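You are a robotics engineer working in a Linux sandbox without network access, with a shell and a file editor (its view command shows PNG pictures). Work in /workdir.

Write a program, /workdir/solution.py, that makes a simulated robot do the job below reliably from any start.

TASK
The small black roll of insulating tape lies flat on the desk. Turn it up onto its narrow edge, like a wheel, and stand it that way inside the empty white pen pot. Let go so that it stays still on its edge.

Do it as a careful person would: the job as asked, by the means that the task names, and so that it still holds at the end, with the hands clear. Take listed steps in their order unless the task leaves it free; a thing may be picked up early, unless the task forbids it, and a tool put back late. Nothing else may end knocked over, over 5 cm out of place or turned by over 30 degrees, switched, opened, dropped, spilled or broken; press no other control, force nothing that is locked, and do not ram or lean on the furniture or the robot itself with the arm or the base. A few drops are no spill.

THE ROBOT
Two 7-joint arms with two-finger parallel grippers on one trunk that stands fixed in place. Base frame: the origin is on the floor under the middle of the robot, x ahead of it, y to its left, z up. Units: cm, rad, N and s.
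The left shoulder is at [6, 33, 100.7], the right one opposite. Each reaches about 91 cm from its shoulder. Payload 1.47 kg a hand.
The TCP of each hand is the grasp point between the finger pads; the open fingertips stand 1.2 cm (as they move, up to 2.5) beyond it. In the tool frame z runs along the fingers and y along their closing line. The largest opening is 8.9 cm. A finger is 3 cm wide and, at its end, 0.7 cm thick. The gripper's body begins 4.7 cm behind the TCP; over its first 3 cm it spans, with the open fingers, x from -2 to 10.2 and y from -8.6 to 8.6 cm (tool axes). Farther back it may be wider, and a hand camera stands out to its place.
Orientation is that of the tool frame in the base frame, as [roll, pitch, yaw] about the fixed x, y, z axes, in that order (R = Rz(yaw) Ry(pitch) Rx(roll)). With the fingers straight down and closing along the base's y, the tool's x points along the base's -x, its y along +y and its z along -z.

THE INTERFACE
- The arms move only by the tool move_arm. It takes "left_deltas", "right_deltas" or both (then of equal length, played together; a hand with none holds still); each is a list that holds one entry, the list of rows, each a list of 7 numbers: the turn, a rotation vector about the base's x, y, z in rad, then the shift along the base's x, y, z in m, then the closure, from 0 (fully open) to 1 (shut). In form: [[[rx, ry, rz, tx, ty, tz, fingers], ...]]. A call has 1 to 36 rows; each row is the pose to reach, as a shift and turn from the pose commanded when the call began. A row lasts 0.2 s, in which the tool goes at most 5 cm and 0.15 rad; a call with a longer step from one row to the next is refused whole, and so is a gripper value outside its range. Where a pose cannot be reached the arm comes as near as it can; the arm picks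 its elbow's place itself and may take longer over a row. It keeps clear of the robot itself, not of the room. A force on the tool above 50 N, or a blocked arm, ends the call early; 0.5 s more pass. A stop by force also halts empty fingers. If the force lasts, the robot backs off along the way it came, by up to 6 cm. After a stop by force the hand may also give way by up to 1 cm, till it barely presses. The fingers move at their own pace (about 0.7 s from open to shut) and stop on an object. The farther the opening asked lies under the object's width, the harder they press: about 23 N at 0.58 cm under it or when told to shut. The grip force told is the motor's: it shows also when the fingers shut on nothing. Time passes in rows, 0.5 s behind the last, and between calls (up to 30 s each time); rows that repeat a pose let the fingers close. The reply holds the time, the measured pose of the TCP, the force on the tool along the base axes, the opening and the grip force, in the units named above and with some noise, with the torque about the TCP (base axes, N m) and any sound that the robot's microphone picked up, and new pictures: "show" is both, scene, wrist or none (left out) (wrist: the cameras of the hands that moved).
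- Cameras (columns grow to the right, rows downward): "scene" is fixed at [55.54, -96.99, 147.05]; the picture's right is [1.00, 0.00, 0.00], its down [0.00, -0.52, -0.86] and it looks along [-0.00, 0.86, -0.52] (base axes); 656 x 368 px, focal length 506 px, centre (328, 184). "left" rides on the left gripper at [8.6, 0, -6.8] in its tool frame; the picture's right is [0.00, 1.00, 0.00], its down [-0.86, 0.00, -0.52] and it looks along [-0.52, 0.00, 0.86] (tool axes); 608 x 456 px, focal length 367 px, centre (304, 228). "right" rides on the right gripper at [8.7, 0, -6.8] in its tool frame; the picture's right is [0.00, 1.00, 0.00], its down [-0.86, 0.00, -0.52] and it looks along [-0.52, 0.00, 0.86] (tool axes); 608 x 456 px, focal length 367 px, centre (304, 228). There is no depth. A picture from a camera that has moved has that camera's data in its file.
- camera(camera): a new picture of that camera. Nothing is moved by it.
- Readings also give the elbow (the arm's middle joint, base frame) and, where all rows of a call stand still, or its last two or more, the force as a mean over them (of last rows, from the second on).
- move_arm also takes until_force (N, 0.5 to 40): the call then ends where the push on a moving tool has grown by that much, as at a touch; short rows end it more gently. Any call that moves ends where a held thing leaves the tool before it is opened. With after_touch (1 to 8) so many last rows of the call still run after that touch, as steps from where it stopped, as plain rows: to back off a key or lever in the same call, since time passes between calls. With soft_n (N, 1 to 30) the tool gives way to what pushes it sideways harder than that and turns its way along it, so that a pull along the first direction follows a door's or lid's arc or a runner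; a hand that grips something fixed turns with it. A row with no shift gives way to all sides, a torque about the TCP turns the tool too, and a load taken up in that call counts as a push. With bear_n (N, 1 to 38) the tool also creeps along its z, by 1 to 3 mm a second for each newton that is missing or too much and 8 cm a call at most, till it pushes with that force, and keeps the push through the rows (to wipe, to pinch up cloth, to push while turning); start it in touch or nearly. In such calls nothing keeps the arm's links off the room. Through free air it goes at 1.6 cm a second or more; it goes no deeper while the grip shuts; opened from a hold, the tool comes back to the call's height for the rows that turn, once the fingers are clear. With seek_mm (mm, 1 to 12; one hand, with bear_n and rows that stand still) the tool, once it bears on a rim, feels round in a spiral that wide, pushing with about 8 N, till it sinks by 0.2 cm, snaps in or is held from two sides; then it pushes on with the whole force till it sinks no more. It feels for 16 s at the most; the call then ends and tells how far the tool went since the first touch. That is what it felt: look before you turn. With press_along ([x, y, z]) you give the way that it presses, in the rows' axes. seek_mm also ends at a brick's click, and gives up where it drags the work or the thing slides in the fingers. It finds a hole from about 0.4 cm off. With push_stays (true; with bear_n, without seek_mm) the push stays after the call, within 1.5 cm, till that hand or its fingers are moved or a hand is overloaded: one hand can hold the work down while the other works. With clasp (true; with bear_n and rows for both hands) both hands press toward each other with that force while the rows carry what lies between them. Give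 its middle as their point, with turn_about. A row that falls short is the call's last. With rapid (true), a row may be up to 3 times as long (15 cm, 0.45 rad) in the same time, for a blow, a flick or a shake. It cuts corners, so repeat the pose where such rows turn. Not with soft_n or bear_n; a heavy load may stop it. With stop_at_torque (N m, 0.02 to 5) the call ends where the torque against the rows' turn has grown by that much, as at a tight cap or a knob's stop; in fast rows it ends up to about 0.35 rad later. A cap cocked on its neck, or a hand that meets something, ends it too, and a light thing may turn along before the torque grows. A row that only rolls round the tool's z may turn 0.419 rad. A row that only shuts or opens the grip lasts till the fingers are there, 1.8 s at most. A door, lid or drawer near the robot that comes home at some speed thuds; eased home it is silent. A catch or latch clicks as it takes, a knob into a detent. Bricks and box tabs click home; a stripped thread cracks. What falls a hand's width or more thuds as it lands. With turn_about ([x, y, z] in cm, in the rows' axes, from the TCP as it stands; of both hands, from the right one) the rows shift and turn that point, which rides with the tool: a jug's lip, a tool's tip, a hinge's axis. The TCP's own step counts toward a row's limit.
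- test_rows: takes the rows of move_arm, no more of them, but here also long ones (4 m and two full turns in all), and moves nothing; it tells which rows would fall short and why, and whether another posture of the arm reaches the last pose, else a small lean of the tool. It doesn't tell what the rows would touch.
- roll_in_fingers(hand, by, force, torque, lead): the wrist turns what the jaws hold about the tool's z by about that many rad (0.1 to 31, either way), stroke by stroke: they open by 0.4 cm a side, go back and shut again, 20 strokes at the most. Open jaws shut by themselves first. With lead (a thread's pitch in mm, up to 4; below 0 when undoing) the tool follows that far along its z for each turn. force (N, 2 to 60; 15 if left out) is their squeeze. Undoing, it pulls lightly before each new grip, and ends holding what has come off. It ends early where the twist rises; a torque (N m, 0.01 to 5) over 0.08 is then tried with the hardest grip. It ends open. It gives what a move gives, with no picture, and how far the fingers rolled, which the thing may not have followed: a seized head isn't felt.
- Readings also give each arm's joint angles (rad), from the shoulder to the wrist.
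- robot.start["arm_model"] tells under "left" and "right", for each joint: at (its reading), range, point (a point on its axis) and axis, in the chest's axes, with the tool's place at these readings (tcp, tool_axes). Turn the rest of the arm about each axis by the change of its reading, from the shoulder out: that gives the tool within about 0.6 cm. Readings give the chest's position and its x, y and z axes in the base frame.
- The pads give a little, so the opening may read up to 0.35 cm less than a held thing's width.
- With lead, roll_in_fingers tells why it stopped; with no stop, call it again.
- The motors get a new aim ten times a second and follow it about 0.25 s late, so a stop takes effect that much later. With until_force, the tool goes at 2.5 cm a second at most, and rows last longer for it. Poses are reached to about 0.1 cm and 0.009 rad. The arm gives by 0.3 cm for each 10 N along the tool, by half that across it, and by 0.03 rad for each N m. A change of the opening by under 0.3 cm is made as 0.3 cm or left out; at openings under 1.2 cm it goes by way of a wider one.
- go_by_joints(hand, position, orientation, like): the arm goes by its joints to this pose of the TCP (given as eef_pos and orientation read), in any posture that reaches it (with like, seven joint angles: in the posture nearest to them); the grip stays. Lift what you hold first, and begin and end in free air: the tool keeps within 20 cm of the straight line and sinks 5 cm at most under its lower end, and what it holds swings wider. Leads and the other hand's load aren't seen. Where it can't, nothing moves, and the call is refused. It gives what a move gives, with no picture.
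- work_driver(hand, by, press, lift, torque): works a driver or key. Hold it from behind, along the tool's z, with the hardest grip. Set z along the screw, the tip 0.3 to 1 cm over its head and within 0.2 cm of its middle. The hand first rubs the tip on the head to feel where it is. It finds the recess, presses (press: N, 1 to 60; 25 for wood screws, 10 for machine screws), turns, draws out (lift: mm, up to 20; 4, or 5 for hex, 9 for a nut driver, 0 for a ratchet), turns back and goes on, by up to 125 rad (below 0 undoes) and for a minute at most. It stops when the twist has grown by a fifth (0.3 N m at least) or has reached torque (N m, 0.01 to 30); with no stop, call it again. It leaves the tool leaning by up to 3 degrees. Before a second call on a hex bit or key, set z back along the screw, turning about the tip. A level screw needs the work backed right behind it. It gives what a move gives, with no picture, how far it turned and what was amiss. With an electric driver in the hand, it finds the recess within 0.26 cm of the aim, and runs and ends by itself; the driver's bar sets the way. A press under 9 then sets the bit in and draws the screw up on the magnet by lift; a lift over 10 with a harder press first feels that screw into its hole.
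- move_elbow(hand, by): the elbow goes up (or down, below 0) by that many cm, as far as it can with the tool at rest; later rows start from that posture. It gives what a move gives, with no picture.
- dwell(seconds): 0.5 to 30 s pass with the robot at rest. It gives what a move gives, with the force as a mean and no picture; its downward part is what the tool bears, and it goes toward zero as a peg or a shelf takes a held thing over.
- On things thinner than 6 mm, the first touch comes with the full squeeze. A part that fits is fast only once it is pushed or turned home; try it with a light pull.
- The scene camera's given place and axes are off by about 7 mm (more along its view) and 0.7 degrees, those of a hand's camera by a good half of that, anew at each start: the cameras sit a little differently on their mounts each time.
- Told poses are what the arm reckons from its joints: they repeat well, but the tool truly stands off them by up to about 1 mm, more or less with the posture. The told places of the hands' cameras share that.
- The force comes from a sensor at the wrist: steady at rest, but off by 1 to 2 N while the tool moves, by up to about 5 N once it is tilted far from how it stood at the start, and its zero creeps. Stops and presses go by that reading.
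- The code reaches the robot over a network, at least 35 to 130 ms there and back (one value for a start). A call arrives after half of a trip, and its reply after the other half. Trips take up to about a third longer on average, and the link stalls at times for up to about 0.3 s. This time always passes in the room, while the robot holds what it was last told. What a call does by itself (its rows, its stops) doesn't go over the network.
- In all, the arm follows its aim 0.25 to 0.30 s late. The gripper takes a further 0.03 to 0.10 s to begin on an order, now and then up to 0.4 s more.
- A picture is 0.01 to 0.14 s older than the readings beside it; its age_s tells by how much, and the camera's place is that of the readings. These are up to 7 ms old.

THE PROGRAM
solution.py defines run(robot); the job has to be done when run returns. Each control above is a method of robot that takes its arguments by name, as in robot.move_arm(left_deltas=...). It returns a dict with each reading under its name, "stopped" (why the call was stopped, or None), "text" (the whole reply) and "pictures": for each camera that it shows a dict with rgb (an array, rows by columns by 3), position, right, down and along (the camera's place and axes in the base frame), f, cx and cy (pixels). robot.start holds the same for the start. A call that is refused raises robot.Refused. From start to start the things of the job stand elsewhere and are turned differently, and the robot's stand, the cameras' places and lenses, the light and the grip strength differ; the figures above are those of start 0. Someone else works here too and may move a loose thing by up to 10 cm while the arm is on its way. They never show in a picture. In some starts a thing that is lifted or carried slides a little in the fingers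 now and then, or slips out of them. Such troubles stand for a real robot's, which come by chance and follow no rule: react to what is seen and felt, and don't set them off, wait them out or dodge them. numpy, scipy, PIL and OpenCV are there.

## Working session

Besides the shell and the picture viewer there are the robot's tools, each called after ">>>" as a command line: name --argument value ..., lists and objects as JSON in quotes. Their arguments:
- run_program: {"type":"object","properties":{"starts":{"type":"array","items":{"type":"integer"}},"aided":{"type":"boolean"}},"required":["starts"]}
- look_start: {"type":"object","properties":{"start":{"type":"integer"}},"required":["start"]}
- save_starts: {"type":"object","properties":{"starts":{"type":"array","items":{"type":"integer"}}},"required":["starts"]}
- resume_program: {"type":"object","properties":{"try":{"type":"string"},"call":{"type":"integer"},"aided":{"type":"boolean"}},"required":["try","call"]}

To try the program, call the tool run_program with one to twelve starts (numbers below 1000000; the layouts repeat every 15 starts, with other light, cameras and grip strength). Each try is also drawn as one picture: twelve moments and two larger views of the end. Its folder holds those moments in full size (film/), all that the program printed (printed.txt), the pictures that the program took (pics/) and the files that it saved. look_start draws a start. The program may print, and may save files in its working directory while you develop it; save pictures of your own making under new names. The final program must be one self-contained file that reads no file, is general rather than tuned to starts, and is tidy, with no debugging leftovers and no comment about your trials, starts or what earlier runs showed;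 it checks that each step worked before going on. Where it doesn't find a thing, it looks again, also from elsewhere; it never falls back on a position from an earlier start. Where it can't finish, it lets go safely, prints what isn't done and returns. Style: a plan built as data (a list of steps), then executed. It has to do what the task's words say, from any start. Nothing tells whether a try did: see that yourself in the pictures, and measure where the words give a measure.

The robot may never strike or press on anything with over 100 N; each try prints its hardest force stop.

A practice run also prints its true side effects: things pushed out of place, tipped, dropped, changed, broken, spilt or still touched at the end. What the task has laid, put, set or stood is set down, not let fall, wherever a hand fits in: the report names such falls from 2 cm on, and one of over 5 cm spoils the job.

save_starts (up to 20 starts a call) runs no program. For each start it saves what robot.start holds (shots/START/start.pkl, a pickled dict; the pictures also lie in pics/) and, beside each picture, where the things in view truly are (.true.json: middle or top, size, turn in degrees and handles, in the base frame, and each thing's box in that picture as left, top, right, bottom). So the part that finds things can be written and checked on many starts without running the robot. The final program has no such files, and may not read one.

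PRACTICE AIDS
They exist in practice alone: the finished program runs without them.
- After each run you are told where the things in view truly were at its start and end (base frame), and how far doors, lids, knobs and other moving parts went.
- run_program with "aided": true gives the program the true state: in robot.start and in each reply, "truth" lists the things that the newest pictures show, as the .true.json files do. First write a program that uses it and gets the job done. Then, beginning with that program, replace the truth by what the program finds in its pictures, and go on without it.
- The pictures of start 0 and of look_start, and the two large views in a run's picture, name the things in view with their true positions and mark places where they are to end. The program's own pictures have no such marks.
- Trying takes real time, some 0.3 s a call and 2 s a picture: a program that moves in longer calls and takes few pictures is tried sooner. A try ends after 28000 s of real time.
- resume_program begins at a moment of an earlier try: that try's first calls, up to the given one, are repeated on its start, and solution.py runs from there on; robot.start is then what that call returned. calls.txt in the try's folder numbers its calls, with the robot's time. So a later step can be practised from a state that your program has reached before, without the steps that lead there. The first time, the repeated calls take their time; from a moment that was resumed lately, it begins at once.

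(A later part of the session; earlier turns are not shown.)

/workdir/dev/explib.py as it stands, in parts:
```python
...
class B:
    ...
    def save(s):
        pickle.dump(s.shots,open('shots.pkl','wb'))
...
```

>>> run_program --starts '[49,50,51,52,53,54,55,56,57,58,59,60]' --aided false

```text
start 49: the program ran to its end; ended at 112 s after 63 calls; force stops 0; side effects: none; picture: runs/021_start49/film.png
truly, at the start (base frame, cm): insulating tape middle [71.8, -6.4, 76.9], turned 118.0 degrees; pen pot top [63.7, 22.3, 76.4], turned 104.0 degrees; pen pot middle [63.7, 22.3, 80.9], turned 104.0 degrees; keyboard number pad zero key middle [77.1, 44.1, 77.8], slid to -0.0 (shut 0.0, open 0.2); keyboard number pad three key middle [79.0, 41.3, 77.8], slid to -0.0 (shut 0.0, open 0.2); keyboard number pad two key middle [79.0, 43.2, 77.8], slid to -0.0 (shut 0.0, open 0.2); keyboard forward arrow key middle [77.0, 47.8, 77.8], slid to -0.0 (shut 0.0, open 0.2); keyboard number pad one key middle [79.0, 45.1, 77.8], slid to -0.0 (shut 0.0, open 0.2); keyboard number pad six key middle [80.9, 41.4, 77.8], slid to -0.0 (shut 0.0, open 0.2); keyboard number pad five key middle [80.9, 43.3, 77.8], slid to -0.0 (shut 0.0, open 0.2); keyboard plus key middle [82.9, 39.5, 77.8], slid to -0.0 (shut 0.0, open 0.2); keyboard number pad four key middle [80.9, 45.2, 77.8], slid to -0.0 (shut 0.0, open 0.2); keyboard up arrow key middle [78.9, 49.7, 77.8], slid to -0.0 (shut 0.0, open 0.2); keyboard number pad nine key middle [82.8, 41.4, 77.8], slid to -0.0 (shut 0.0, open 0.2); fineliner pen middle [82.1, 8.2, 84.7], turned 143.0 degrees
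truly, at the end (base frame, cm): insulating tape middle [63.6, 22.3, 79.5], turned 170.0 degrees; pen pot top [63.7, 22.3, 76.4], turned 104.0 degrees; pen pot middle [63.7, 22.3, 80.9], turned 104.0 degrees; keyboard number pad zero key middle [77.1, 44.1, 77.8], slid to -0.0 (shut 0.0, open 0.2); keyboard number pad three key middle [79.0, 41.3, 77.8], slid to -0.0 (shut 0.0, open 0.2); keyboard number pad two key middle [79.0, 43.2, 77.8], slid to -0.0 (shut 0.0, open 0.2); keyboard forward arrow key middle [77.0, 47.8, 77.8], slid to -0.0 (shut 0.0, open 0.2); keyboard number pad six key middle [80.9, 41.4, 77.8], slid to -0.0 (shut 0.0, open 0.2); keyboard number pad five key middle [80.9, 43.3, 77.8], slid to -0.0 (shut 0.0, open 0.2); keyboard plus key middle [82.9, 39.5, 77.8], slid to -0.0 (shut 0.0, open 0.2); keyboard number pad four key middle [80.9, 45.2, 77.8], slid to -0.0 (shut 0.0, open 0.2); grey laptop lid middle [87.1, -30.6, 83.5], turned to -0.0 degrees (shut 0.0, open 100.0); keyboard number pad nine key middle [82.8, 41.4, 77.8], slid to -0.0 (shut 0.0, open 0.2); keyboard number pad eight key middle [82.8, 43.3, 77.8], slid to -0.0 (shut 0.0, open 0.2); keyboard up arrow key middle [78.9, 49.7, 77.8], slid to -0.0 (shut 0.0, open 0.2); keyboard minus key middle [84.8, 39.5, 77.8], slid to -0.0 (shut 0.0, open 0.2)
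truly, parts that move: keyboard number pad zero key slides from 0 (shut) to 2 (open) mm: -0 at the start, -0 to -0 on the way, -0 at the end; keyboard number pad three key slides from 0 (shut) to 2 (open) mm: -0 at the start, -0 to -0 on the way, -0 at the end; keyboard number pad two key slides from 0 (shut) to 2 (open) mm: -0 at the start, -0 to -0 on the way, -0 at the end; keyboard forward arrow key slides from 0 (shut) to 2 (open) mm: -0 at the start, -0 to -0 on the way, -0 at the end; keyboard number pad one key slides from 0 (shut) to 2 (open) mm: -0 at the start, -0 to -0 on the way, -0 at the end; keyboard number pad six key slides from 0 (shut) to 2 (open) mm: -0 at the start, -0 to -0 on the way, -0 at the end; keyboard number pad five key slides from 0 (shut) to 2 (open) mm: -0 at the start, -0 to -0 on the way, -0 at the end; keyboard plus key slides from 0 (shut) to 2 (open) mm: -0 at the start, -0 to -0 on the way, -0 at the end
Done: the roll stands on its edge in the pot.

start 50: the program ran to its end; ended at 174 s after 98 calls; force stops 0; side effects: none; picture: runs/021_start50/film.png
truly, at the start (base frame, cm): insulating tape middle [59.2, -11.5, 76.9], turned 84.0 degrees; pen pot top [69.3, 14.6, 76.4], turned -3.0 degrees; pen pot middle [69.3, 14.6, 80.9], turned -3.0 degrees
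truly, at the end (base frame, cm): insulating tape middle [69.7, 14.8, 79.5], turned -149.0 degrees; pen pot top [69.3, 14.6, 76.4], turned -3.0 degrees; pen pot middle [69.3, 14.6, 80.9], turned -3.0 degrees; fineliner pen middle [82.1, 13.2, 84.7], turned 143.0 degrees; fineliner pen middle [83.6, 14.3, 85.0], turned 107.0 degrees; fineliner pen middle [81.6, 11.4, 84.4], turned 179.0 degrees; grey laptop lid middle [87.1, -25.6, 83.5], turned to -0.0 degrees (shut 0.0, open 100.0); fineliner pen middle [82.1, 9.7, 84.1], turned -145.0 degrees; fineliner pen middle [85.4, 14.1, 84.1], turned 71.0 degrees; fineliner pen middle [83.5, 8.5, 85.0], turned -109.0 degrees; grey laptop middle [88.8, -25.7, 82.7], turned -92.0 degrees; fineliner pen middle [86.9, 13.1, 84.4], turned 35.0 degrees; fineliner pen middle [85.3, 8.6, 84.1], turned -73.0 degrees; fineliner pen middle [87.5, 11.3, 84.7], turned -1.0 degrees; fineliner pen middle [86.9, 9.6, 85.0], turned -37.0 degrees; laptop stand middle [87.8, -25.6, 80.9], turned -92.0 degrees
truly, parts that move: grey laptop lid turns from 0 (shut) to 100 (open) degrees: -0 at the start, -0 to -0 on the way, -0 at the end; keyboard number pad three key slides from 0 (shut) to 2 (open) mm: -0 at the start, -0 to -0 on the way, -0 at the end; keyboard number pad zero key slides from 0 (shut) to 2 (open) mm: -0 at the start, -0 to -0 on the way, -0 at the end; keyboard number pad two key slides from 0 (shut) to 2 (open) mm: -0 at the start, -0 to -0 on the way, -0 at the end; keyboard number pad six key slides from 0 (shut) to 2 (open) mm: -0 at the start, -0 to -0 on the way, -0 at the end; keyboard plus key slides from 0 (shut) to 2 (open) mm: -0 at the start, -0 to -0 on the way, -0 at the end; keyboard number pad one key slides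 from 0 (shut) to 2 (open) mm: -0 at the start, -0 to -0 on the way, -0 at the end; keyboard number pad five key slides from 0 (shut) to 2 (open) mm: -0 at the start, -0 to -0 on the way, -0 at the end
Could not pick the roll up: the roll has moved.
Done: the roll stands on its edge in the pot.

start 51: the program ran to its end; ended at 116 s after 64 calls; force stops 0; side effects: none; picture: runs/021_start51/film.png
truly, at the start (base frame, cm): insulating tape middle [82.8, -3.8, 76.9], turned 29.0 degrees; pen pot top [78.0, 13.6, 76.4], turned -157.0 degrees; pen pot middle [78.0, 13.6, 80.9], turned -157.0 degrees
truly, at the end (base frame, cm): insulating tape middle [77.6, 13.6, 79.4], turned 170.0 degrees; pen pot middle [78.0, 13.6, 80.9], turned -157.0 degrees; grey laptop lid middle [97.1, -30.6, 83.5], turned to -0.0 degrees (shut 0.0, open 100.0); fineliner pen middle [92.1, 8.2, 84.7], turned 143.0 degrees; headset middle [98.1, 27.9, 78.1], turned -80.0 degrees; fineliner pen middle [93.6, 9.3, 85.0], turned 107.0 degrees; fineliner pen middle [91.6, 6.4, 84.4], turned 179.0 degrees; grey laptop middle [98.8, -30.7, 82.7], turned -92.0 degrees; fineliner pen middle [93.5, 3.5, 85.0], turned -109.0 degrees; fineliner pen middle [92.1, 4.7, 84.1], turned -145.0 degrees; fineliner pen middle [95.4, 9.1, 84.1], turned 71.0 degrees
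truly, parts that move: keyboard number pad three key slides from 0 (shut) to 2 (open) mm: -0 at the start, -0 to -0 on the way, -0 at the end; grey laptop lid turns from 0 (shut) to 100 (open) degrees: -0 at the start, -0 to -0 on the way, -0 at the end; keyboard number pad zero key slides from 0 (shut) to 2 (open) mm: -0 at the start, -0 to -0 on the way, -0 at the end; keyboard number pad two key slides from 0 (shut) to 2 (open) mm: -0 at the start, -0 to -0 on the way, -0 at the end; keyboard number pad six key slides from 0 (shut) to 2 (open) mm: -0 at the start, -0 to -0 on the way, -0 at the end; keyboard plus key slides from 0 (shut) to 2 (open) mm: -0 at the start, -0 to -0 on the way, -0 at the end; keyboard number pad five key slides from 0 (shut) to 2 (open) mm: -0 at the start, -0 to -0 on the way, -0 at the end; keyboard number pad nine key slides from 0 (shut) to 2 (open) mm: -0 at the start, -0 to -0 on the way, -0 at the end
Done: the roll stands on its edge in the pot.

start 52: the program ran to its end; ended at 149 s after 70 calls; force stops 0; side effects: none; picture: runs/021_start52/film.png
truly, at the start (base frame, cm): insulating tape middle [66.1, -0.3, 76.9], turned 174.0 degrees; pen pot top [76.7, -10.9, 76.4], turned -166.0 degrees; fineliner pen middle [82.1, 3.2, 84.7], turned 143.0 degrees; fineliner pen middle [81.6, 1.4, 84.4], turned 179.0 degrees; fineliner pen middle [83.6, 4.3, 85.0], turned 107.0 degrees; fineliner pen middle [82.1, -0.3, 84.1], turned -145.0 degrees; pen pot middle [76.7, -10.9, 80.9], turned -166.0 degrees; fineliner pen middle [83.5, -1.5, 85.0], turned -109.0 degrees; fineliner pen middle [85.4, 4.1, 84.1], turned 71.0 degrees
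truly, at the end (base frame, cm): insulating tape middle [76.4, -10.7, 79.4], turned 159.0 degrees; pen pot top [76.7, -10.9, 76.4], turned -166.0 degrees; grey laptop lid middle [87.1, -35.6, 83.5], turned to -0.0 degrees (shut 0.0, open 100.0); fineliner pen middle [82.1, 3.2, 84.7], turned 143.0 degrees; fineliner pen middle [83.6, 4.3, 85.0], turned 107.0 degrees; fineliner pen middle [81.6, 1.4, 84.4], turned 179.0 degrees; grey laptop middle [88.8, -35.7, 82.7], turned -92.0 degrees; fineliner pen middle [85.4, 4.1, 84.1], turned 71.0 degrees; pen pot middle [76.7, -10.9, 80.9], turned -166.0 degrees; fineliner pen middle [82.1, -0.3, 84.1], turned -145.0 degrees; headset middle [88.1, 22.9, 78.1], turned -80.0 degrees; fineliner pen middle [83.5, -1.5, 85.0], turned -109.0 degrees; fineliner pen middle [86.9, 3.1, 84.4], turned 35.0 degrees; laptop stand middle [87.8, -35.6, 80.9], turned -92.0 degrees; fineliner pen middle [87.5, 1.3, 84.7], turned -1.0 degrees; fineliner pen middle [85.3, -1.4, 84.1], turned -73.0 degrees
truly, parts that move: grey laptop lid turns from 0 (shut) to 100 (open) degrees: -0 at the start, -0 to -0 on the way, -0 at the end
Done: the roll stands on its edge in the pot.

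start 53: the program ran to its end; ended at 231 s after 128 calls; force stops 0; side effects: none; picture: runs/021_start53/film.png
truly, at the start (base frame, cm): insulating tape middle [71.8, 6.3, 76.9], turned -130.0 degrees; pen pot top [73.3, 18.8, 76.4], turned 148.0 degrees; pen pot middle [73.3, 18.8, 80.9], turned 148.0 degrees
truly, at the end (base frame, cm): insulating tape middle [73.4, 18.7, 79.4], turned 170.0 degrees; pen pot top [73.3, 18.8, 76.4], turned 148.0 degrees; pen pot middle [73.3, 18.8, 80.9], turned 148.0 degrees; fineliner pen middle [87.1, 13.2, 84.7], turned 143.0 degrees; keyboard number pad three key middle [84.0, 46.3, 77.8], slid to -0.0 (shut 0.0, open 0.2); keyboard number pad zero key middle [82.1, 49.1, 77.8], slid to -0.0 (shut 0.0, open 0.2); fineliner pen middle [88.6, 14.3, 85.0], turned 107.0 degrees; fineliner pen middle [86.6, 11.4, 84.4], turned 179.0 degrees; keyboard number pad two key middle [84.0, 48.2, 77.8], slid to -0.0 (shut 0.0, open 0.2); keyboard number pad six key middle [85.9, 46.4, 77.8], slid to -0.0 (shut 0.0, open 0.2); keyboard number pad one key middle [84.0, 50.1, 77.8], slid to -0.0 (shut 0.0, open 0.2); headset middle [93.1, 32.9, 78.1], turned -80.0 degrees; keyboard plus key middle [87.9, 44.5, 77.8], slid to -0.0 (shut 0.0, open 0.2); keyboard forward arrow key middle [82.0, 52.8, 77.8], slid to -0.0 (shut 0.0, open 0.2); keyboard number pad five key middle [85.9, 48.3, 77.8], slid to -0.0 (shut 0.0, open 0.2); fineliner pen middle [87.1, 9.7, 84.1], turned -145.0 degrees
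truly, parts that move: keyboard number pad three key slides from 0 (shut) to 2 (open) mm: -0 at the start, -0 to -0 on the way, -0 at the end; grey laptop lid turns from 0 (shut) to 100 (open) degrees: -0 at the start, -0 to -0 on the way, -0 at the end; keyboard number pad zero key slides from 0 (shut) to 2 (open) mm: -0 at the start, -0 to -0 on the way, -0 at the end; keyboard number pad two key slides from 0 (shut) to 2 (open) mm: -0 at the start, -0 to -0 on the way, -0 at the end; keyboard number pad six key slides from 0 (shut) to 2 (open) mm: -0 at the start, -0 to -0 on the way, -0 at the end; keyboard plus key slides from 0 (shut) to 2 (open) mm: -0 at the start, -0 to -0 on the way, -0 at the end; keyboard number pad one key slides from 0 (shut) to 2 (open) mm: -0 at the start, -0 to -0 on the way, -0 at the end; keyboard number pad five key slides from 0 (shut) to 2 (open) mm: -0 at the start, -0 to -0 on the way, -0 at the end
Could not pick the roll up: the roll has moved.
Could not tip the roll toward the other hand: the right hand was stopped: stopped in row 7 (right hand): the held thing left the tool; the commanded pose is now the measured one.
Done: the roll stands on its edge in the pot.

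start 54: the program ran to its end; ended at 106 s after 61 calls; force stops 0; side effects: none; picture: runs/021_start54/film.png
truly, at the start (base frame, cm): insulating tape middle [78.9, -5.1, 76.9], turned 93.0 degrees; pen pot top [75.2, 5.1, 76.4], turned -22.0 degrees; pen pot middle [75.2, 5.1, 80.9], turned -22.0 degrees
truly, at the end (base frame, cm): insulating tape middle [75.3, 5.1, 79.5], turned 160.0 degrees; pen pot top [75.2, 5.1, 76.4], turned -22.0 degrees; pen pot middle [75.2, 5.1, 80.9], turned -22.0 degrees; fineliner pen middle [92.1, 13.2, 84.7], turned 143.0 degrees; fineliner pen middle [91.6, 11.4, 84.4], turned 179.0 degrees; fineliner pen middle [93.6, 14.3, 85.0], turned 107.0 degrees; fineliner pen middle [92.1, 9.7, 84.1], turned -145.0 degrees; grey laptop lid middle [97.1, -25.6, 83.5], turned to -0.0 degrees (shut 0.0, open 100.0); fineliner pen middle [95.4, 14.1, 84.1], turned 71.0 degrees; fineliner pen middle [93.5, 8.5, 85.0], turned -109.0 degrees; fineliner pen middle [96.9, 13.1, 84.4], turned 35.0 degrees; fineliner pen middle [95.3, 8.6, 84.1], turned -73.0 degrees; keyboard number pad three key middle [89.0, 46.3, 77.8], slid to -0.0 (shut 0.0, open 0.2); fineliner pen middle [97.5, 11.3, 84.7], turned -1.0 degrees; fineliner pen middle [96.9, 9.6, 85.0], turned -37.0 degrees; keyboard number pad zero key middle [87.1, 49.1, 77.8], slid to -0.0 (shut 0.0, open 0.2)
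truly, parts that move: grey laptop lid turns from 0 (shut) to 100 (open) degrees: -0 at the start, -0 to -0 on the way, -0 at the end; keyboard number pad three key slides from 0 (shut) to 2 (open) mm: -0 at the start, -0 to -0 on the way, -0 at the end; keyboard number pad zero key slides from 0 (shut) to 2 (open) mm: -0 at the start, -0 to -0 on the way, -0 at the end
Done: the roll stands on its edge in the pot.

start 55: the program ran to its end; ended at 188 s after 97 calls; force stops 0; side effects: none; picture: runs/021_start55/film.png
truly, at the start (base frame, cm): insulating tape middle [63.9, -10.8, 76.9], turned -39.0 degrees; pen pot top [77.7, 12.8, 76.4], turned 127.0 degrees; pen pot middle [77.7, 12.8, 80.9], turned 127.0 degrees
truly, at the end (base frame, cm): insulating tape middle [77.5, 12.7, 79.4], turned -170.0 degrees; pen pot top [77.7, 12.8, 76.4], turned 127.0 degrees; pen pot middle [77.7, 12.8, 80.9], turned 127.0 degrees; fineliner pen middle [87.1, 13.2, 84.7], turned 143.0 degrees; fineliner pen middle [86.6, 11.4, 84.4], turned 179.0 degrees; fineliner pen middle [88.6, 14.3, 85.0], turned 107.0 degrees; fineliner pen middle [87.1, 9.7, 84.1], turned -145.0 degrees; fineliner pen middle [88.5, 8.5, 85.0], turned -109.0 degrees; fineliner pen middle [90.4, 14.1, 84.1], turned 71.0 degrees; grey laptop lid middle [92.1, -25.6, 83.5], turned to -0.0 degrees (shut 0.0, open 100.0); fineliner pen middle [91.9, 13.1, 84.4], turned 35.0 degrees; fineliner pen middle [90.3, 8.6, 84.1], turned -73.0 degrees; fineliner pen middle [91.9, 9.6, 85.0], turned -37.0 degrees; fineliner pen middle [92.5, 11.3, 84.7], turned -1.0 degrees; grey laptop middle [93.8, -25.7, 82.7], turned -92.0 degrees; pen cup middle [89.5, 11.4, 80.7], turned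 -90.0 degrees
truly, parts that move: grey laptop lid turns from 0 (shut) to 100 (open) degrees: -0 at the start, -0 to -0 on the way, -0 at the end; keyboard number pad zero key slides from 0 (shut) to 2 (open) mm: -0 at the start, -0 to -0 on the way, -0 at the end; keyboard number pad three key slides from 0 (shut) to 2 (open) mm: -0 at the start, -0 to -0 on the way, -0 at the end; keyboard number pad two key slides from 0 (shut) to 2 (open) mm: -0 at the start, -0 to -0 on the way, -0 at the end; keyboard plus key slides from 0 (shut) to 2 (open) mm: -0 at the start, -0 to -0 on the way, -0 at the end; keyboard number pad nine key slides from 0 (shut) to 2 (open) mm: -0 at the start, -0 to -0 on the way, -0 at the end; keyboard minus key slides from 0 (shut) to 2 (open) mm: -0 at the start, -0 to -0 on the way, -0 at the end
Could not pick the roll up: the roll is no longer under the hand.
Done: the roll stands on its edge in the pot.

start 56: the program ran to its end; ended at 584 s after 325 calls; force stops 0; side effects: none; picture: runs/021_start56/film.png
truly, at the start (base frame, cm): insulating tape middle [73.8, -7.4, 76.9], turned 99.0 degrees; pen pot top [63.8, 16.6, 76.4], turned 3.0 degrees; pen pot middle [63.8, 16.6, 80.9], turned 3.0 degrees
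truly, at the end (base frame, cm): insulating tape middle [63.4, 16.7, 79.4], turned 170.0 degrees; pen pot middle [63.8, 16.6, 80.9], turned 3.0 degrees; grey laptop lid middle [87.1, -30.6, 83.5], turned to -0.0 degrees (shut 0.0, open 100.0); headset middle [88.1, 28.0, 78.1], turned -80.0 degrees; fineliner pen middle [82.1, 8.2, 84.7], turned 143.0 degrees; fineliner pen middle [83.6, 9.3, 85.0], turned 107.0 degrees; grey laptop middle [88.8, -30.7, 82.7], turned -92.0 degrees; fineliner pen middle [83.5, 3.6, 85.0], turned -109.0 degrees; fineliner pen middle [82.1, 4.8, 84.1], turned -145.0 degrees; fineliner pen middle [81.6, 6.4, 84.4], turned 179.0 degrees; fineliner pen middle [85.4, 9.1, 84.1], turned 71.0 degrees; fineliner pen middle [85.3, 3.7, 84.1], turned -73.0 degrees; laptop stand middle [87.8, -30.6, 80.9], turned -92.0 degrees
truly, parts that move: keyboard number pad three key slides from 0 (shut) to 2 (open) mm: -0 at the start, -0 to -0 on the way, -0 at the end; grey laptop lid turns from 0 (shut) to 100 (open) degrees: -0 at the start, -0 to -0 on the way, -0 at the end; keyboard number pad zero key slides from 0 (shut) to 2 (open) mm: -0 at the start, -0 to -0 on the way, -0 at the end; keyboard number pad two key slides from 0 (shut) to 2 (open) mm: -0 at the start, -0 to -0 on the way, -0 at the end; keyboard number pad six key slides from 0 (shut) to 2 (open) mm: -0 at the start, -0 to -0 on the way, -0 at the end; keyboard number pad one key slides from 0 (shut) to 2 (open) mm: -0 at the start, -0 to -0 on the way, -0 at the end; keyboard forward arrow key slides from 0 (shut) to 2 (open) mm: -0 at the start, -0 to -0 on the way, -0 at the end; keyboard number pad five key slides from 0 (shut) to 2 (open) mm: -0 at the start, -0 to -0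 on the way, -0 at the end
Could not pick the roll up: the right hand was stopped: stopped in row 7 (right hand): the held thing left the tool; the commanded pose is now the measured one.
Could not tip the roll toward the other hand: the right hand was stopped: stopped in row 7 (right hand): the held thing left the tool; the commanded pose is now the measured one.
Could not take the roll by its faces: the left hand was stopped: stopped in row 9 (left hand): the held thing left the tool; the commanded pose is now the measured one.
Could not tip the roll toward the other hand: the right hand was stopped: stopped in row 5 (right hand): the held thing left the tool; the commanded pose is now the measured one.
Could not take the roll by its faces: the left hand was stopped: stopped in row 9 (left hand): the held thing left the tool; the commanded pose is now the measured one.
Could not tip the roll toward the other hand: the right hand was stopped: stopped in row 7 (right hand): the held thing left the tool; the commanded pose is now the measured one.
Done: the roll stands on its edge in the pot.

start 57: the program ran to its end; ended at 179 s after 98 calls; force stops 0; side effects: none; picture: runs/021_start57/film.png
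truly, at the start (base frame, cm): insulating tape middle [64.2, -14.2, 76.9], turned -62.0 degrees; pen pot top [70.9, 6.4, 76.4], turned 9.0 degrees; pen pot middle [70.9, 6.4, 80.9], turned 9.0 degrees; grey laptop lid middle [92.1, -30.6, 83.5], turned to -0.0 degrees (shut 0.0, open 100.0); grey laptop middle [93.8, -30.7, 82.7], turned -92.0 degrees; laptop stand middle [92.8, -30.6, 80.9], turned -92.0 degrees; mouse pad middle [77.8, -62.8, 76.2], turned -98.0 degrees
truly, at the end (base frame, cm): insulating tape middle [71.3, 6.2, 79.5], turned -31.0 degrees; pen pot top [70.9, 6.4, 76.4], turned 9.0 degrees; pen pot middle [70.9, 6.4, 80.9], turned 9.0 degrees; fineliner pen middle [87.1, 8.2, 84.7], turned 143.0 degrees; fineliner pen middle [86.6, 6.4, 84.4], turned 179.0 degrees; fineliner pen middle [88.6, 9.3, 85.0], turned 107.0 degrees; grey laptop lid middle [92.1, -30.6, 83.5], turned to -0.0 degrees (shut 0.0, open 100.0); fineliner pen middle [87.1, 4.8, 84.1], turned -145.0 degrees; fineliner pen middle [90.4, 9.1, 84.1], turned 71.0 degrees; fineliner pen middle [88.5, 3.6, 85.0], turned -109.0 degrees; grey laptop middle [93.8, -30.7, 82.7], turned -92.0 degrees; fineliner pen middle [91.9, 8.1, 84.4], turned 35.0 degrees; fineliner pen middle [90.3, 3.7, 84.1], turned -73.0 degrees; fineliner pen middle [92.5, 6.4, 84.7], turned -1.0 degrees; fineliner pen middle [91.9, 4.6, 85.0], turned -37.0 degrees; pen cup middle [89.5, 6.4, 80.7], turned -90.0 degrees
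truly, parts that move: grey laptop lid turns from 0 (shut) to 100 (open) degrees: -0 at the start, -0 to -0 on the way, -0 at the end; keyboard plus key slides from 0 (shut) to 2 (open) mm: -0 at the start, -0 to -0 on the way, -0 at the end; keyboard minus key slides from 0 (shut) to 2 (open) mm: -0 at the start, -0 to -0 on the way, -0 at the end; keyboard star key slides from 0 (shut) to 2 (open) mm: -0 at the start, -0 to -0 on the way, -0 at the end; keyboard number pad three key slides from 0 (shut) to 2 (open) mm: -0 at the start, -0 to -0 on the way, -0 at the end; keyboard number pad zero key slides from 0 (shut) to 2 (open) mm: -0 at the start, -0 to -0 on the way, -0 at the end; keyboard number pad two key slides from 0 (shut) to 2 (open) mm: -0 at the start, -0 to -0 on the way, -0 at the end; keyboard number pad six key slides from 0 (shut) to 2 (open) mm: -0 at the start, -0 to -0 on the way, -0 at the end
Could not pick the roll up: the roll has moved.
Done: the roll stands on its edge in the pot.

start 58: the program ran to its end; ended at 190 s after 99 calls; force stops 0; side effects: none; picture: runs/021_start58/film.png
truly, at the start (base frame, cm): insulating tape middle [79.4, 1.2, 76.9], turned -127.0 degrees; pen pot top [67.6, 4.8, 76.4], turned -107.0 degrees; pen pot middle [67.6, 4.8, 80.9], turned -107.0 degrees; fineliner pen middle [81.6, 11.4, 84.4], turned 179.0 degrees; fineliner pen middle [82.1, 13.2, 84.7], turned 143.0 degrees; fineliner pen middle [82.1, 9.7, 84.1], turned -145.0 degrees; fineliner pen middle [83.6, 14.3, 85.0], turned 107.0 degrees
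truly, at the end (base frame, cm): insulating tape middle [67.9, 4.7, 79.5], turned -20.0 degrees; pen pot top [67.6, 4.8, 76.4], turned -107.0 degrees; pen pot middle [67.6, 4.8, 80.9], turned -107.0 degrees; fineliner pen middle [82.1, 13.2, 84.7], turned 143.0 degrees; fineliner pen middle [81.6, 11.4, 84.4], turned 179.0 degrees; fineliner pen middle [83.6, 14.3, 85.0], turned 107.0 degrees; fineliner pen middle [82.1, 9.7, 84.1], turned -145.0 degrees; fineliner pen middle [85.4, 14.1, 84.1], turned 71.0 degrees; grey laptop lid middle [87.1, -25.6, 83.5], turned to -0.0 degrees (shut 0.0, open 100.0); fineliner pen middle [83.5, 8.5, 85.0], turned -109.0 degrees; fineliner pen middle [86.9, 13.1, 84.4], turned 35.0 degrees; fineliner pen middle [85.3, 8.6, 84.1], turned -73.0 degrees; grey laptop middle [88.8, -25.7, 82.7], turned -92.0 degrees; fineliner pen middle [87.5, 11.3, 84.7], turned -1.0 degrees; fineliner pen middle [86.9, 9.6, 85.0], turned -37.0 degrees; pen cup middle [84.5, 11.4, 80.7], turned -90.0 degrees
truly, parts that move: grey laptop lid turns from 0 (shut) to 100 (open) degrees: -0 at the start, -0 to -0 on the way, -0 at the end; keyboard number pad three key slides from 0 (shut) to 2 (open) mm: -0 at the start, -0 to -0 on the way, -0 at the end; keyboard plus key slides from 0 (shut) to 2 (open) mm: -0 at the start, -0 to -0 on the way, -0 at the end; keyboard number pad six key slides from 0 (shut) to 2 (open) mm: -0 at the start, -0 to -0 on the way, -0 at the end; keyboard number pad two key slides from 0 (shut) to 2 (open) mm: -0 at the start, -0 to -0 on the way, -0 at the end; keyboard number pad zero key slides from 0 (shut) to 2 (open) mm: -0 at the start, -0 to -0 on the way, -0 at the end; keyboard minus key slides from 0 (shut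) to 2 (open) mm: -0 at the start, -0 to -0 on the way, -0 at the end
Done: the roll stands on its edge in the pot.

start 59: the program ran to its end; ended at 113 s after 62 calls; force stops 0; side effects: none; picture: runs/021_start59/film.png
truly, at the start (base frame, cm): insulating tape middle [63.5, -17.9, 76.9], turned -167.0 degrees; pen pot top [62.6, 8.5, 76.4], turned -10.0 degrees; pen pot middle [62.6, 8.5, 80.9], turned -10.0 degrees; keyboard number pad zero key middle [82.1, 39.1, 77.8], slid to -0.0 (shut 0.0, open 0.2)
truly, at the end (base frame, cm): insulating tape middle [62.9, 8.4, 79.5], turned 160.0 degrees; pen pot top [62.6, 8.5, 76.4], turned -10.0 degrees; pen pot middle [62.6, 8.5, 80.9], turned -10.0 degrees; keyboard number pad zero key middle [82.1, 39.1, 77.8], slid to -0.0 (shut 0.0, open 0.2); fineliner pen middle [87.1, 3.2, 84.7], turned 143.0 degrees; keyboard number pad three key middle [84.0, 36.3, 77.8], slid to -0.0 (shut 0.0, open 0.2); fineliner pen middle [86.6, 1.4, 84.4], turned 179.0 degrees; fineliner pen middle [88.6, 4.3, 85.0], turned 107.0 degrees; keyboard number pad two key middle [84.0, 38.2, 77.8], slid to -0.0 (shut 0.0, open 0.2); keyboard forward arrow key middle [82.0, 42.8, 77.8], slid to -0.0 (shut 0.0, open 0.2); keyboard number pad six key middle [85.9, 36.4, 77.8], slid to -0.0 (shut 0.0, open 0.2); keyboard number pad one key middle [84.0, 40.1, 77.8], slid to -0.0 (shut 0.0, open 0.2)
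truly, parts that move: keyboard number pad zero key slides from 0 (shut) to 2 (open) mm: -0 at the start, -0 to -0 on the way, -0 at the end; grey laptop lid turns from 0 (shut) to 100 (open) degrees: -0 at the start, -0 to -0 on the way, -0 at the end; keyboard number pad three key slides from 0 (shut) to 2 (open) mm: -0 at the start, -0 to -0 on the way, -0 at the end; keyboard number pad two key slides from 0 (shut) to 2 (open) mm: -0 at the start, -0 to -0 on the way, -0 at the end; keyboard number pad six key slides from 0 (shut) to 2 (open) mm: -0 at the start, -0 to -0 on the way, -0 at the end; keyboard number pad one key slides from 0 (shut) to 2 (open) mm: -0 at the start, -0 to -0 on the way, -0 at the end; keyboard plus key slides from 0 (shut) to 2 (open) mm: -0 at the start, -0 to -0 on the way, -0 at the end; keyboard forward arrow key slides from 0 (shut) to 2 (open) mm: -0 at the start, -0 to -0 on the way, -0 at the end
Done: the roll stands on its edge in the pot.

start 60: the program ran to its end; ended at 170 s after 97 calls; force stops 0; side effects: none; picture: runs/021_start60/film.png
truly, at the start (base frame, cm): insulating tape middle [65.0, -20.9, 76.9], turned 104.0 degrees; pen pot top [72.9, 14.1, 76.4], turned 39.0 degrees; pen pot middle [72.9, 14.1, 80.9], turned 39.0 degrees; fineliner pen middle [82.1, 3.2, 84.7], turned 143.0 degrees; fineliner pen middle [81.6, 1.4, 84.4], turned 179.0 degrees; fineliner pen middle [83.6, 4.3, 85.0], turned 107.0 degrees; fineliner pen middle [82.1, -0.3, 84.1], turned -145.0 degrees; fineliner pen middle [83.5, -1.5, 85.0], turned -109.0 degrees
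truly, at the end (base frame, cm): insulating tape middle [72.7, 14.1, 79.5], turned -10.0 degrees; pen pot top [72.9, 14.1, 76.4], turned 39.0 degrees; pen pot middle [72.9, 14.1, 80.9], turned 39.0 degrees; fineliner pen middle [83.5, -1.5, 85.0], turned -109.0 degrees; fineliner pen middle [82.1, -0.3, 84.1], turned -145.0 degrees; fineliner pen middle [81.6, 1.4, 84.4], turned 179.0 degrees; fineliner pen middle [85.3, -1.4, 84.1], turned -73.0 degrees; fineliner pen middle [82.1, 3.2, 84.7], turned 143.0 degrees; grey laptop lid middle [87.1, -35.6, 83.5], turned to -0.0 degrees (shut 0.0, open 100.0); headset middle [88.1, 22.9, 78.1], turned -80.0 degrees; fineliner pen middle [86.9, -0.4, 85.0], turned -37.0 degrees; fineliner pen middle [83.6, 4.3, 85.0], turned 107.0 degrees; grey laptop middle [88.8, -35.7, 82.7], turned -92.0 degrees; fineliner pen middle [87.5, 1.3, 84.7], turned -1.0 degrees; fineliner pen middle [85.4, 4.1, 84.1], turned 71.0 degrees; fineliner pen middle [86.9, 3.1, 84.4], turned 35.0 degrees
truly, parts that move: grey laptop lid turns from 0 (shut) to 100 (open) degrees: -0 at the start, -0 to -0 on the way, -0 at the end; keyboard number pad three key slides from 0 (shut) to 2 (open) mm: -0 at the start, -0 to -0 on the way, -0 at the end; keyboard number pad zero key slides from 0 (shut) to 2 (open) mm: -0 at the start, -0 to -0 on the way, -0 at the end; keyboard number pad two key slides from 0 (shut) to 2 (open) mm: -0 at the start, -0 to -0 on the way, -0 at the end; keyboard number pad six key slides from 0 (shut) to 2 (open) mm: -0 at the start, -0 to -0 on the way, -0 at the end; keyboard number pad five key slides from 0 (shut) to 2 (open) mm: -0 at the start, -0 to -0 on the way, -0 at the end; keyboard plus key slides from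 0 (shut) to 2 (open) mm: -0 at the start, -0 to -0 on the way, -0 at the end; keyboard number pad one key slides from 0 (shut) to 2 (open) mm: -0 at the start, -0 to -0 on the way, -0 at the end
Could not bring the roll upright over the pot: the left hand was stopped: stopped in row 8 (left hand): the held thing left the tool; the commanded pose is now the measured one.
Done: the roll stands on its edge in the pot.
```

View /workdir/runs/021_start49/film.png

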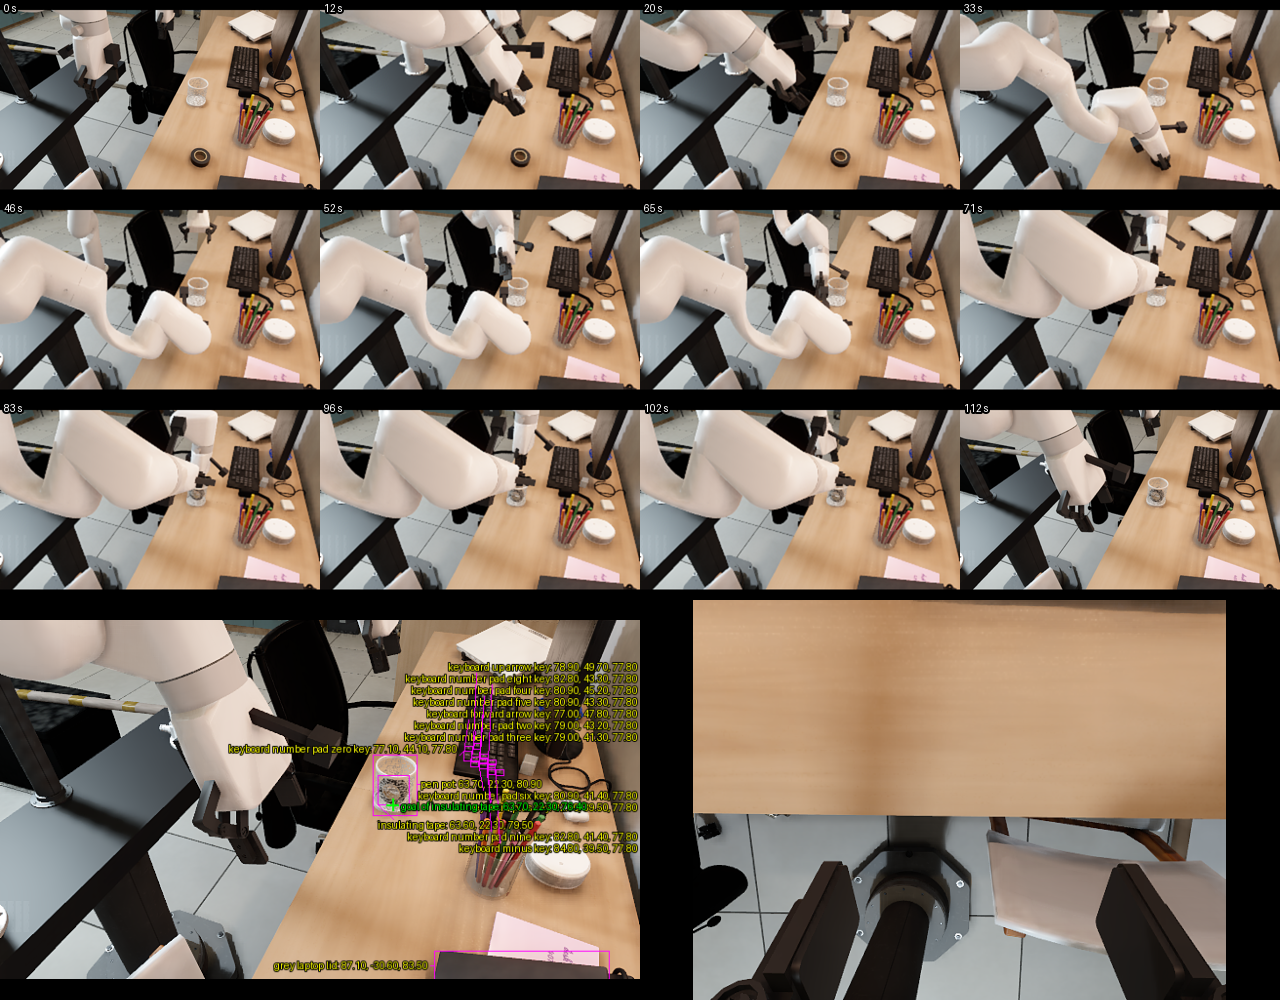

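View /workdir/runs/021_start56/film.png

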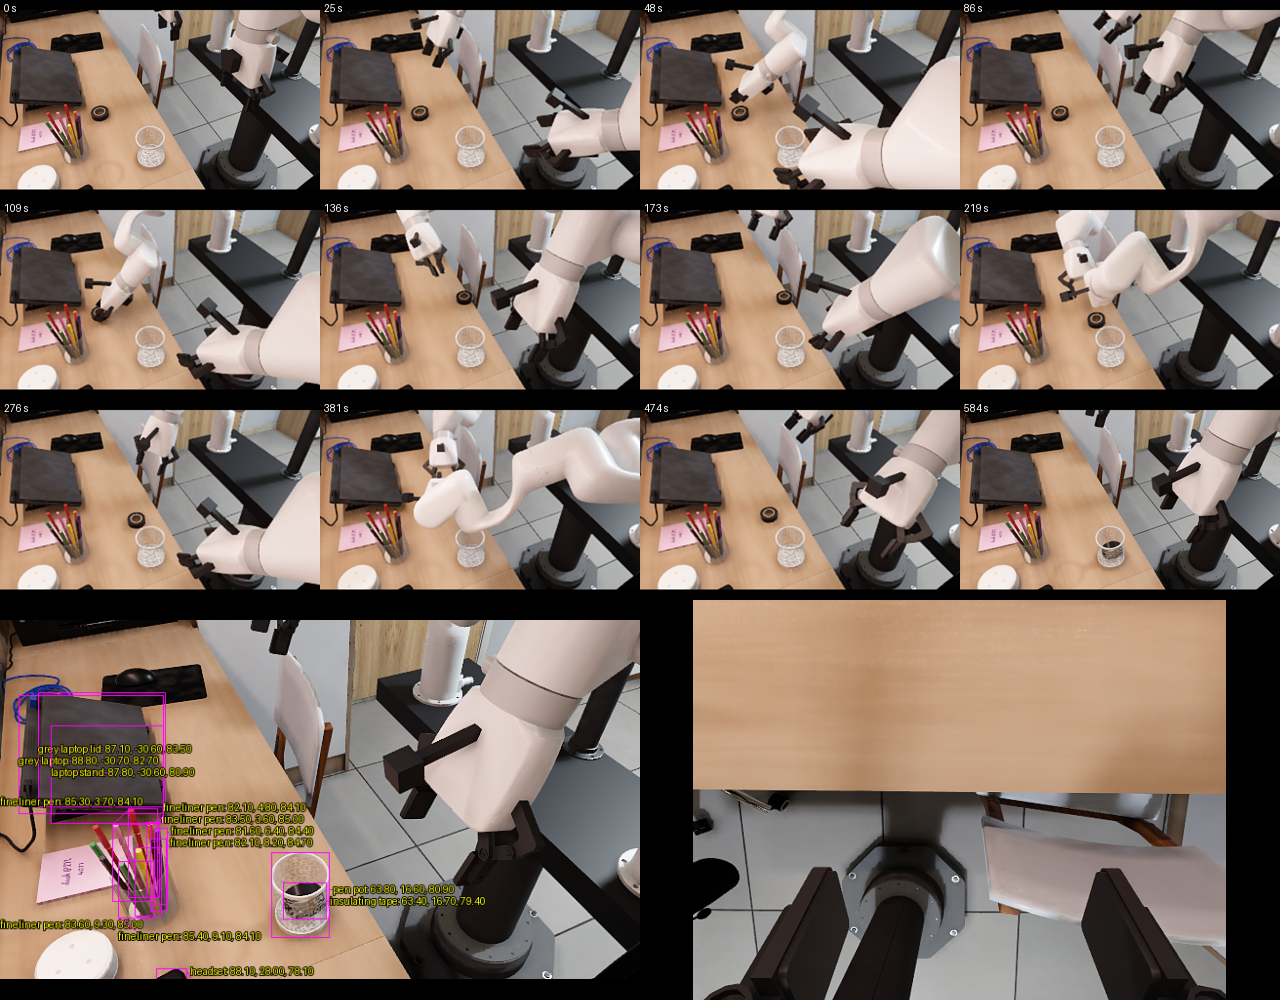

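```bash
cd /workdir/runs/021_start56 && ls; ls pics | wc -l; grep -n -i "left the tool\|stopped" calls.txt | cut -c1-220; sed -n 1,60p calls.txt | cut -c1-160
```

```text
calls.txt
film
film.png
pics
printed.txt
solution.py
158
1 5.0 s go_by_joints
2 9.6 s go_by_joints
3 9.7 s camera
4 9.9 s camera
5 12.1 s go_by_joints
6 14.0 s go_by_joints
7 14.1 s camera
8 14.4 s camera
9 19.2 s move_arm
10 21.0 s move_arm
11 22.5 s move_arm
12 24.6 s move_arm
13 26.4 s move_arm
14 28.6 s move_arm
15 28.6 s camera
16 29.1 s camera
17 31.8 s move_arm
18 31.8 s camera
19 33.9 s move_arm
20 36.2 s move_arm
21 37.6 s move_arm
22 39.5 s move_arm
23 41.6 s dwell
24 43.0 s move_arm
25 44.9 s move_arm
26 48.0 s move_arm
27 51.3 s move_arm
28 53.6 s move_arm
29 55.8 s move_arm
30 58.1 s move_arm
31 60.1 s move_arm
32 62.0 s move_arm
33 62.1 s camera
34 62.6 s camera
35 65.5 s move_arm
36 67.5 s move_arm
37 69.6 s move_arm
38 71.6 s move_arm
39 73.9 s move_arm
40 76.0 s move_arm
41 78.0 s move_arm
42 80.1 s move_arm
43 80.2 s camera
44 80.7 s camera
45 86.2 s move_arm
46 88.3 s move_arm
47 90.3 s move_arm
48 92.4 s move_arm
49 94.4 s move_arm
50 95.8 s move_arm
51 98.1 s move_arm
52 100.2 s move_arm
53 100.3 s camera
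54 100.9 s camera
55 103.7 s move_arm
56 103.7 s camera
57 105.7 s move_arm
58 107.9 s move_arm
59 109.3 s move_arm
60 112.2 s move_arm
```

```bash
cd /workdir && python - <<'E'
import glob
from PIL import Image, ImageDraw
def sheet(files,labels,out,cols=4,w=400,h=300):
    S=Image.new('RGB',(cols*w,((len(files)+cols-1)//cols)*h))
    for i,(f,l) in enumerate(zip(files,labels)):
        im=Image.open(f).convert('RGB').resize((w,h)); ImageDraw.Draw(im).text((4,4),l,fill=(0,0,255))
        S.paste(im,((i%cols)*w,(i//cols)*h))
    S.save(out)
fs=[sorted(glob.glob(f'runs/021_start{s}/pics/*.png'))[-1] for s in range(49,61)]
sheet(fs,[f.split('/')[1] for f in fs],'/tmp/last21.png')
print([f.split('/')[-1] for f in sorted(glob.glob('runs/021_start56/pics/*.png'))])
E
grep -n "camera\|dwell" runs/021_start56/calls.txt | awk '{printf "%s/%s/%s ", $1,$2,$4}'
```

```text
['000_left.png', '000_right.png', '000_scene.png', '004_left.png', '005_right.png', '009_left.png', '010_right.png', '019_left.png', '020_right.png', '023_right.png', '043_left.png', '044_right.png', '056_left.png', '057_right.png', '069_left.png', '070_right.png', '073_right.png', '079_right.png', '080_left.png', '103_left.png', '104_right.png', '108_left.png', '109_right.png', '115_left.png', '116_right.png', '122_left.png', '123_right.png', '126_right.png', '131_right.png', '132_left.png', '143_right.png', '144_left.png', '159_left.png', '160_right.png', '173_left.png', '174_right.png', '188_left.png', '189_right.png', '191_right.png', '197_right.png', '198_left.png', '215_left.png', '216_right.png', '219_left.png', '220_right.png', '232_left.png', '233_right.png', '235_right.png', '241_right.png', '242_left.png', '250_right.png', '251_left.png', '268_left.png', '269_right.png', '275_left.png', '276_right.png',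 '281_left.png', '282_right.png', '284_right.png', '289_right.png', '290_left.png', '305_left.png', '306_right.png', '310_left.png', '311_right.png', '322_left.png', '323_right.png', '325_right.png', '330_right.png', '331_left.png', '338_right.png', '339_left.png', '346_right.png', '349_right.png', '352_left.png', '353_right.png', '356_left.png', '366_left.png', '368_left.png']
3:3/9.7/camera 4:4/9.9/camera 7:7/14.1/camera 8:8/14.4/camera 15:15/28.6/camera 16:16/29.1/camera 18:18/31.8/camera 23:23/41.6/dwell 33:33/62.1/camera 34:34/62.6/camera 43:43/80.2/camera 44:44/80.7/camera 53:53/100.3/camera 54:54/100.9/camera 56:56/103.7/camera 61:61/112.3/camera 62:62/112.4/camera 69:69/127.4/dwell 80:80/149.4/camera 81:81/150.0/camera 84:84/155.7/camera 85:85/156.3/camera 90:90/165.6/camera 91:91/166.3/camera 96:96/179.6/camera 97:97/180.2/camera 99:99/183.3/camera 104:104/191.8/camera 105:105/191.9/camera 114:114/209.0/camera 115:115/209.1/camera 121:121/221.1/dwell 128:128/233.8/camera 129:129/234.3/camera 141:141/256.1/camera 142:142/256.7/camera 154:154/282.0/camera 155:155/282.6/camera 157:157/285.7/camera 162:162/294.1/camera 163:163/294.3/camera 166:166/300.8/dwell 178:178/324.6/camera 179:179/325.2/camera 182:182/330.9/camera 183:183/331.6/camera 194:194/354.3/camera 195:195/354.9/camera 197:197/357.9/camera 202:202/366.6/camera 203:203/366.8/camera 211:211/381.2/camera 212:212/381.3/camera 218:218/393.2/dwell 227:227/409.2/camera 228:228/409.8/camera 234:234/419.9/camera 235:235/420.6/camera 239:239/431.2/camera 240:240/431.9/camera 242:242/434.8/camera 247:247/443.2/camera 248:248/443.3/camera 250:250/448.1/dwell 262:262/470.3/camera 263:263/470.9/camera 266:266/476.1/camera 267:267/476.7/camera 277:277/499.7/camera 278:278/500.3/camera 280:280/503.3/camera 285:285/512.0/camera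 286:286/512.1/camera 293:293/525.3/camera 294:294/525.4/camera 300:300/535.4/camera 303:303/540.3/camera 306:306/546.9/camera 307:307/547.0/camera 310:310/552.0/camera 314:314/561.9/dwell 319:319/572.0/camera 320:320/574.7/dwell 321:321/574.8/camera 
```

View /tmp/last21.png

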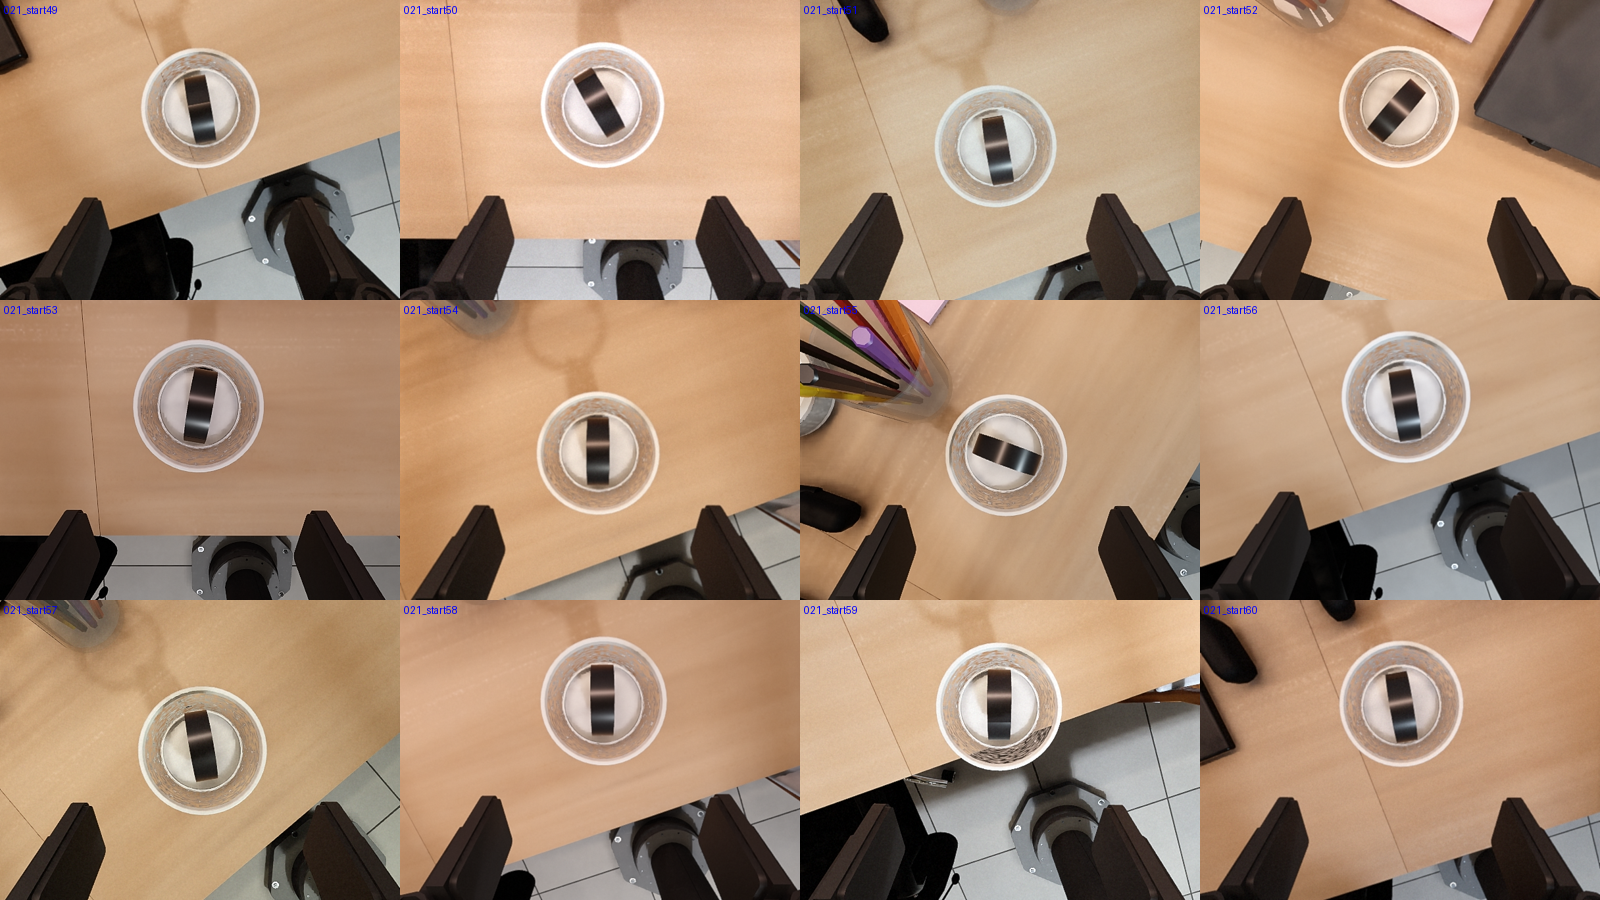

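```bash
cd /workdir && python - <<'E'
import glob
from PIL import Image, ImageDraw
def sheet(files,labels,out,cols=4,w=400,h=300):
    S=Image.new('RGB',(cols*w,((len(files)+cols-1)//cols)*h))
    for i,(f,l) in enumerate(zip(files,labels)):
        im=Image.open(f).convert('RGB').resize((w,h)); ImageDraw.Draw(im).text((4,4),l,fill=(0,0,255))
        S.paste(im,((i%cols)*w,(i//cols)*h))
    S.save(out)
n=['079_right','131_right','197_right','241_right','289_right','330_right','143_right','144_left','250_right','251_left','338_right','339_left']
sheet([f'runs/021_start56/pics/{k}.png' for k in n],n,'/tmp/g56.png')
E
```

```text
(no output)
```

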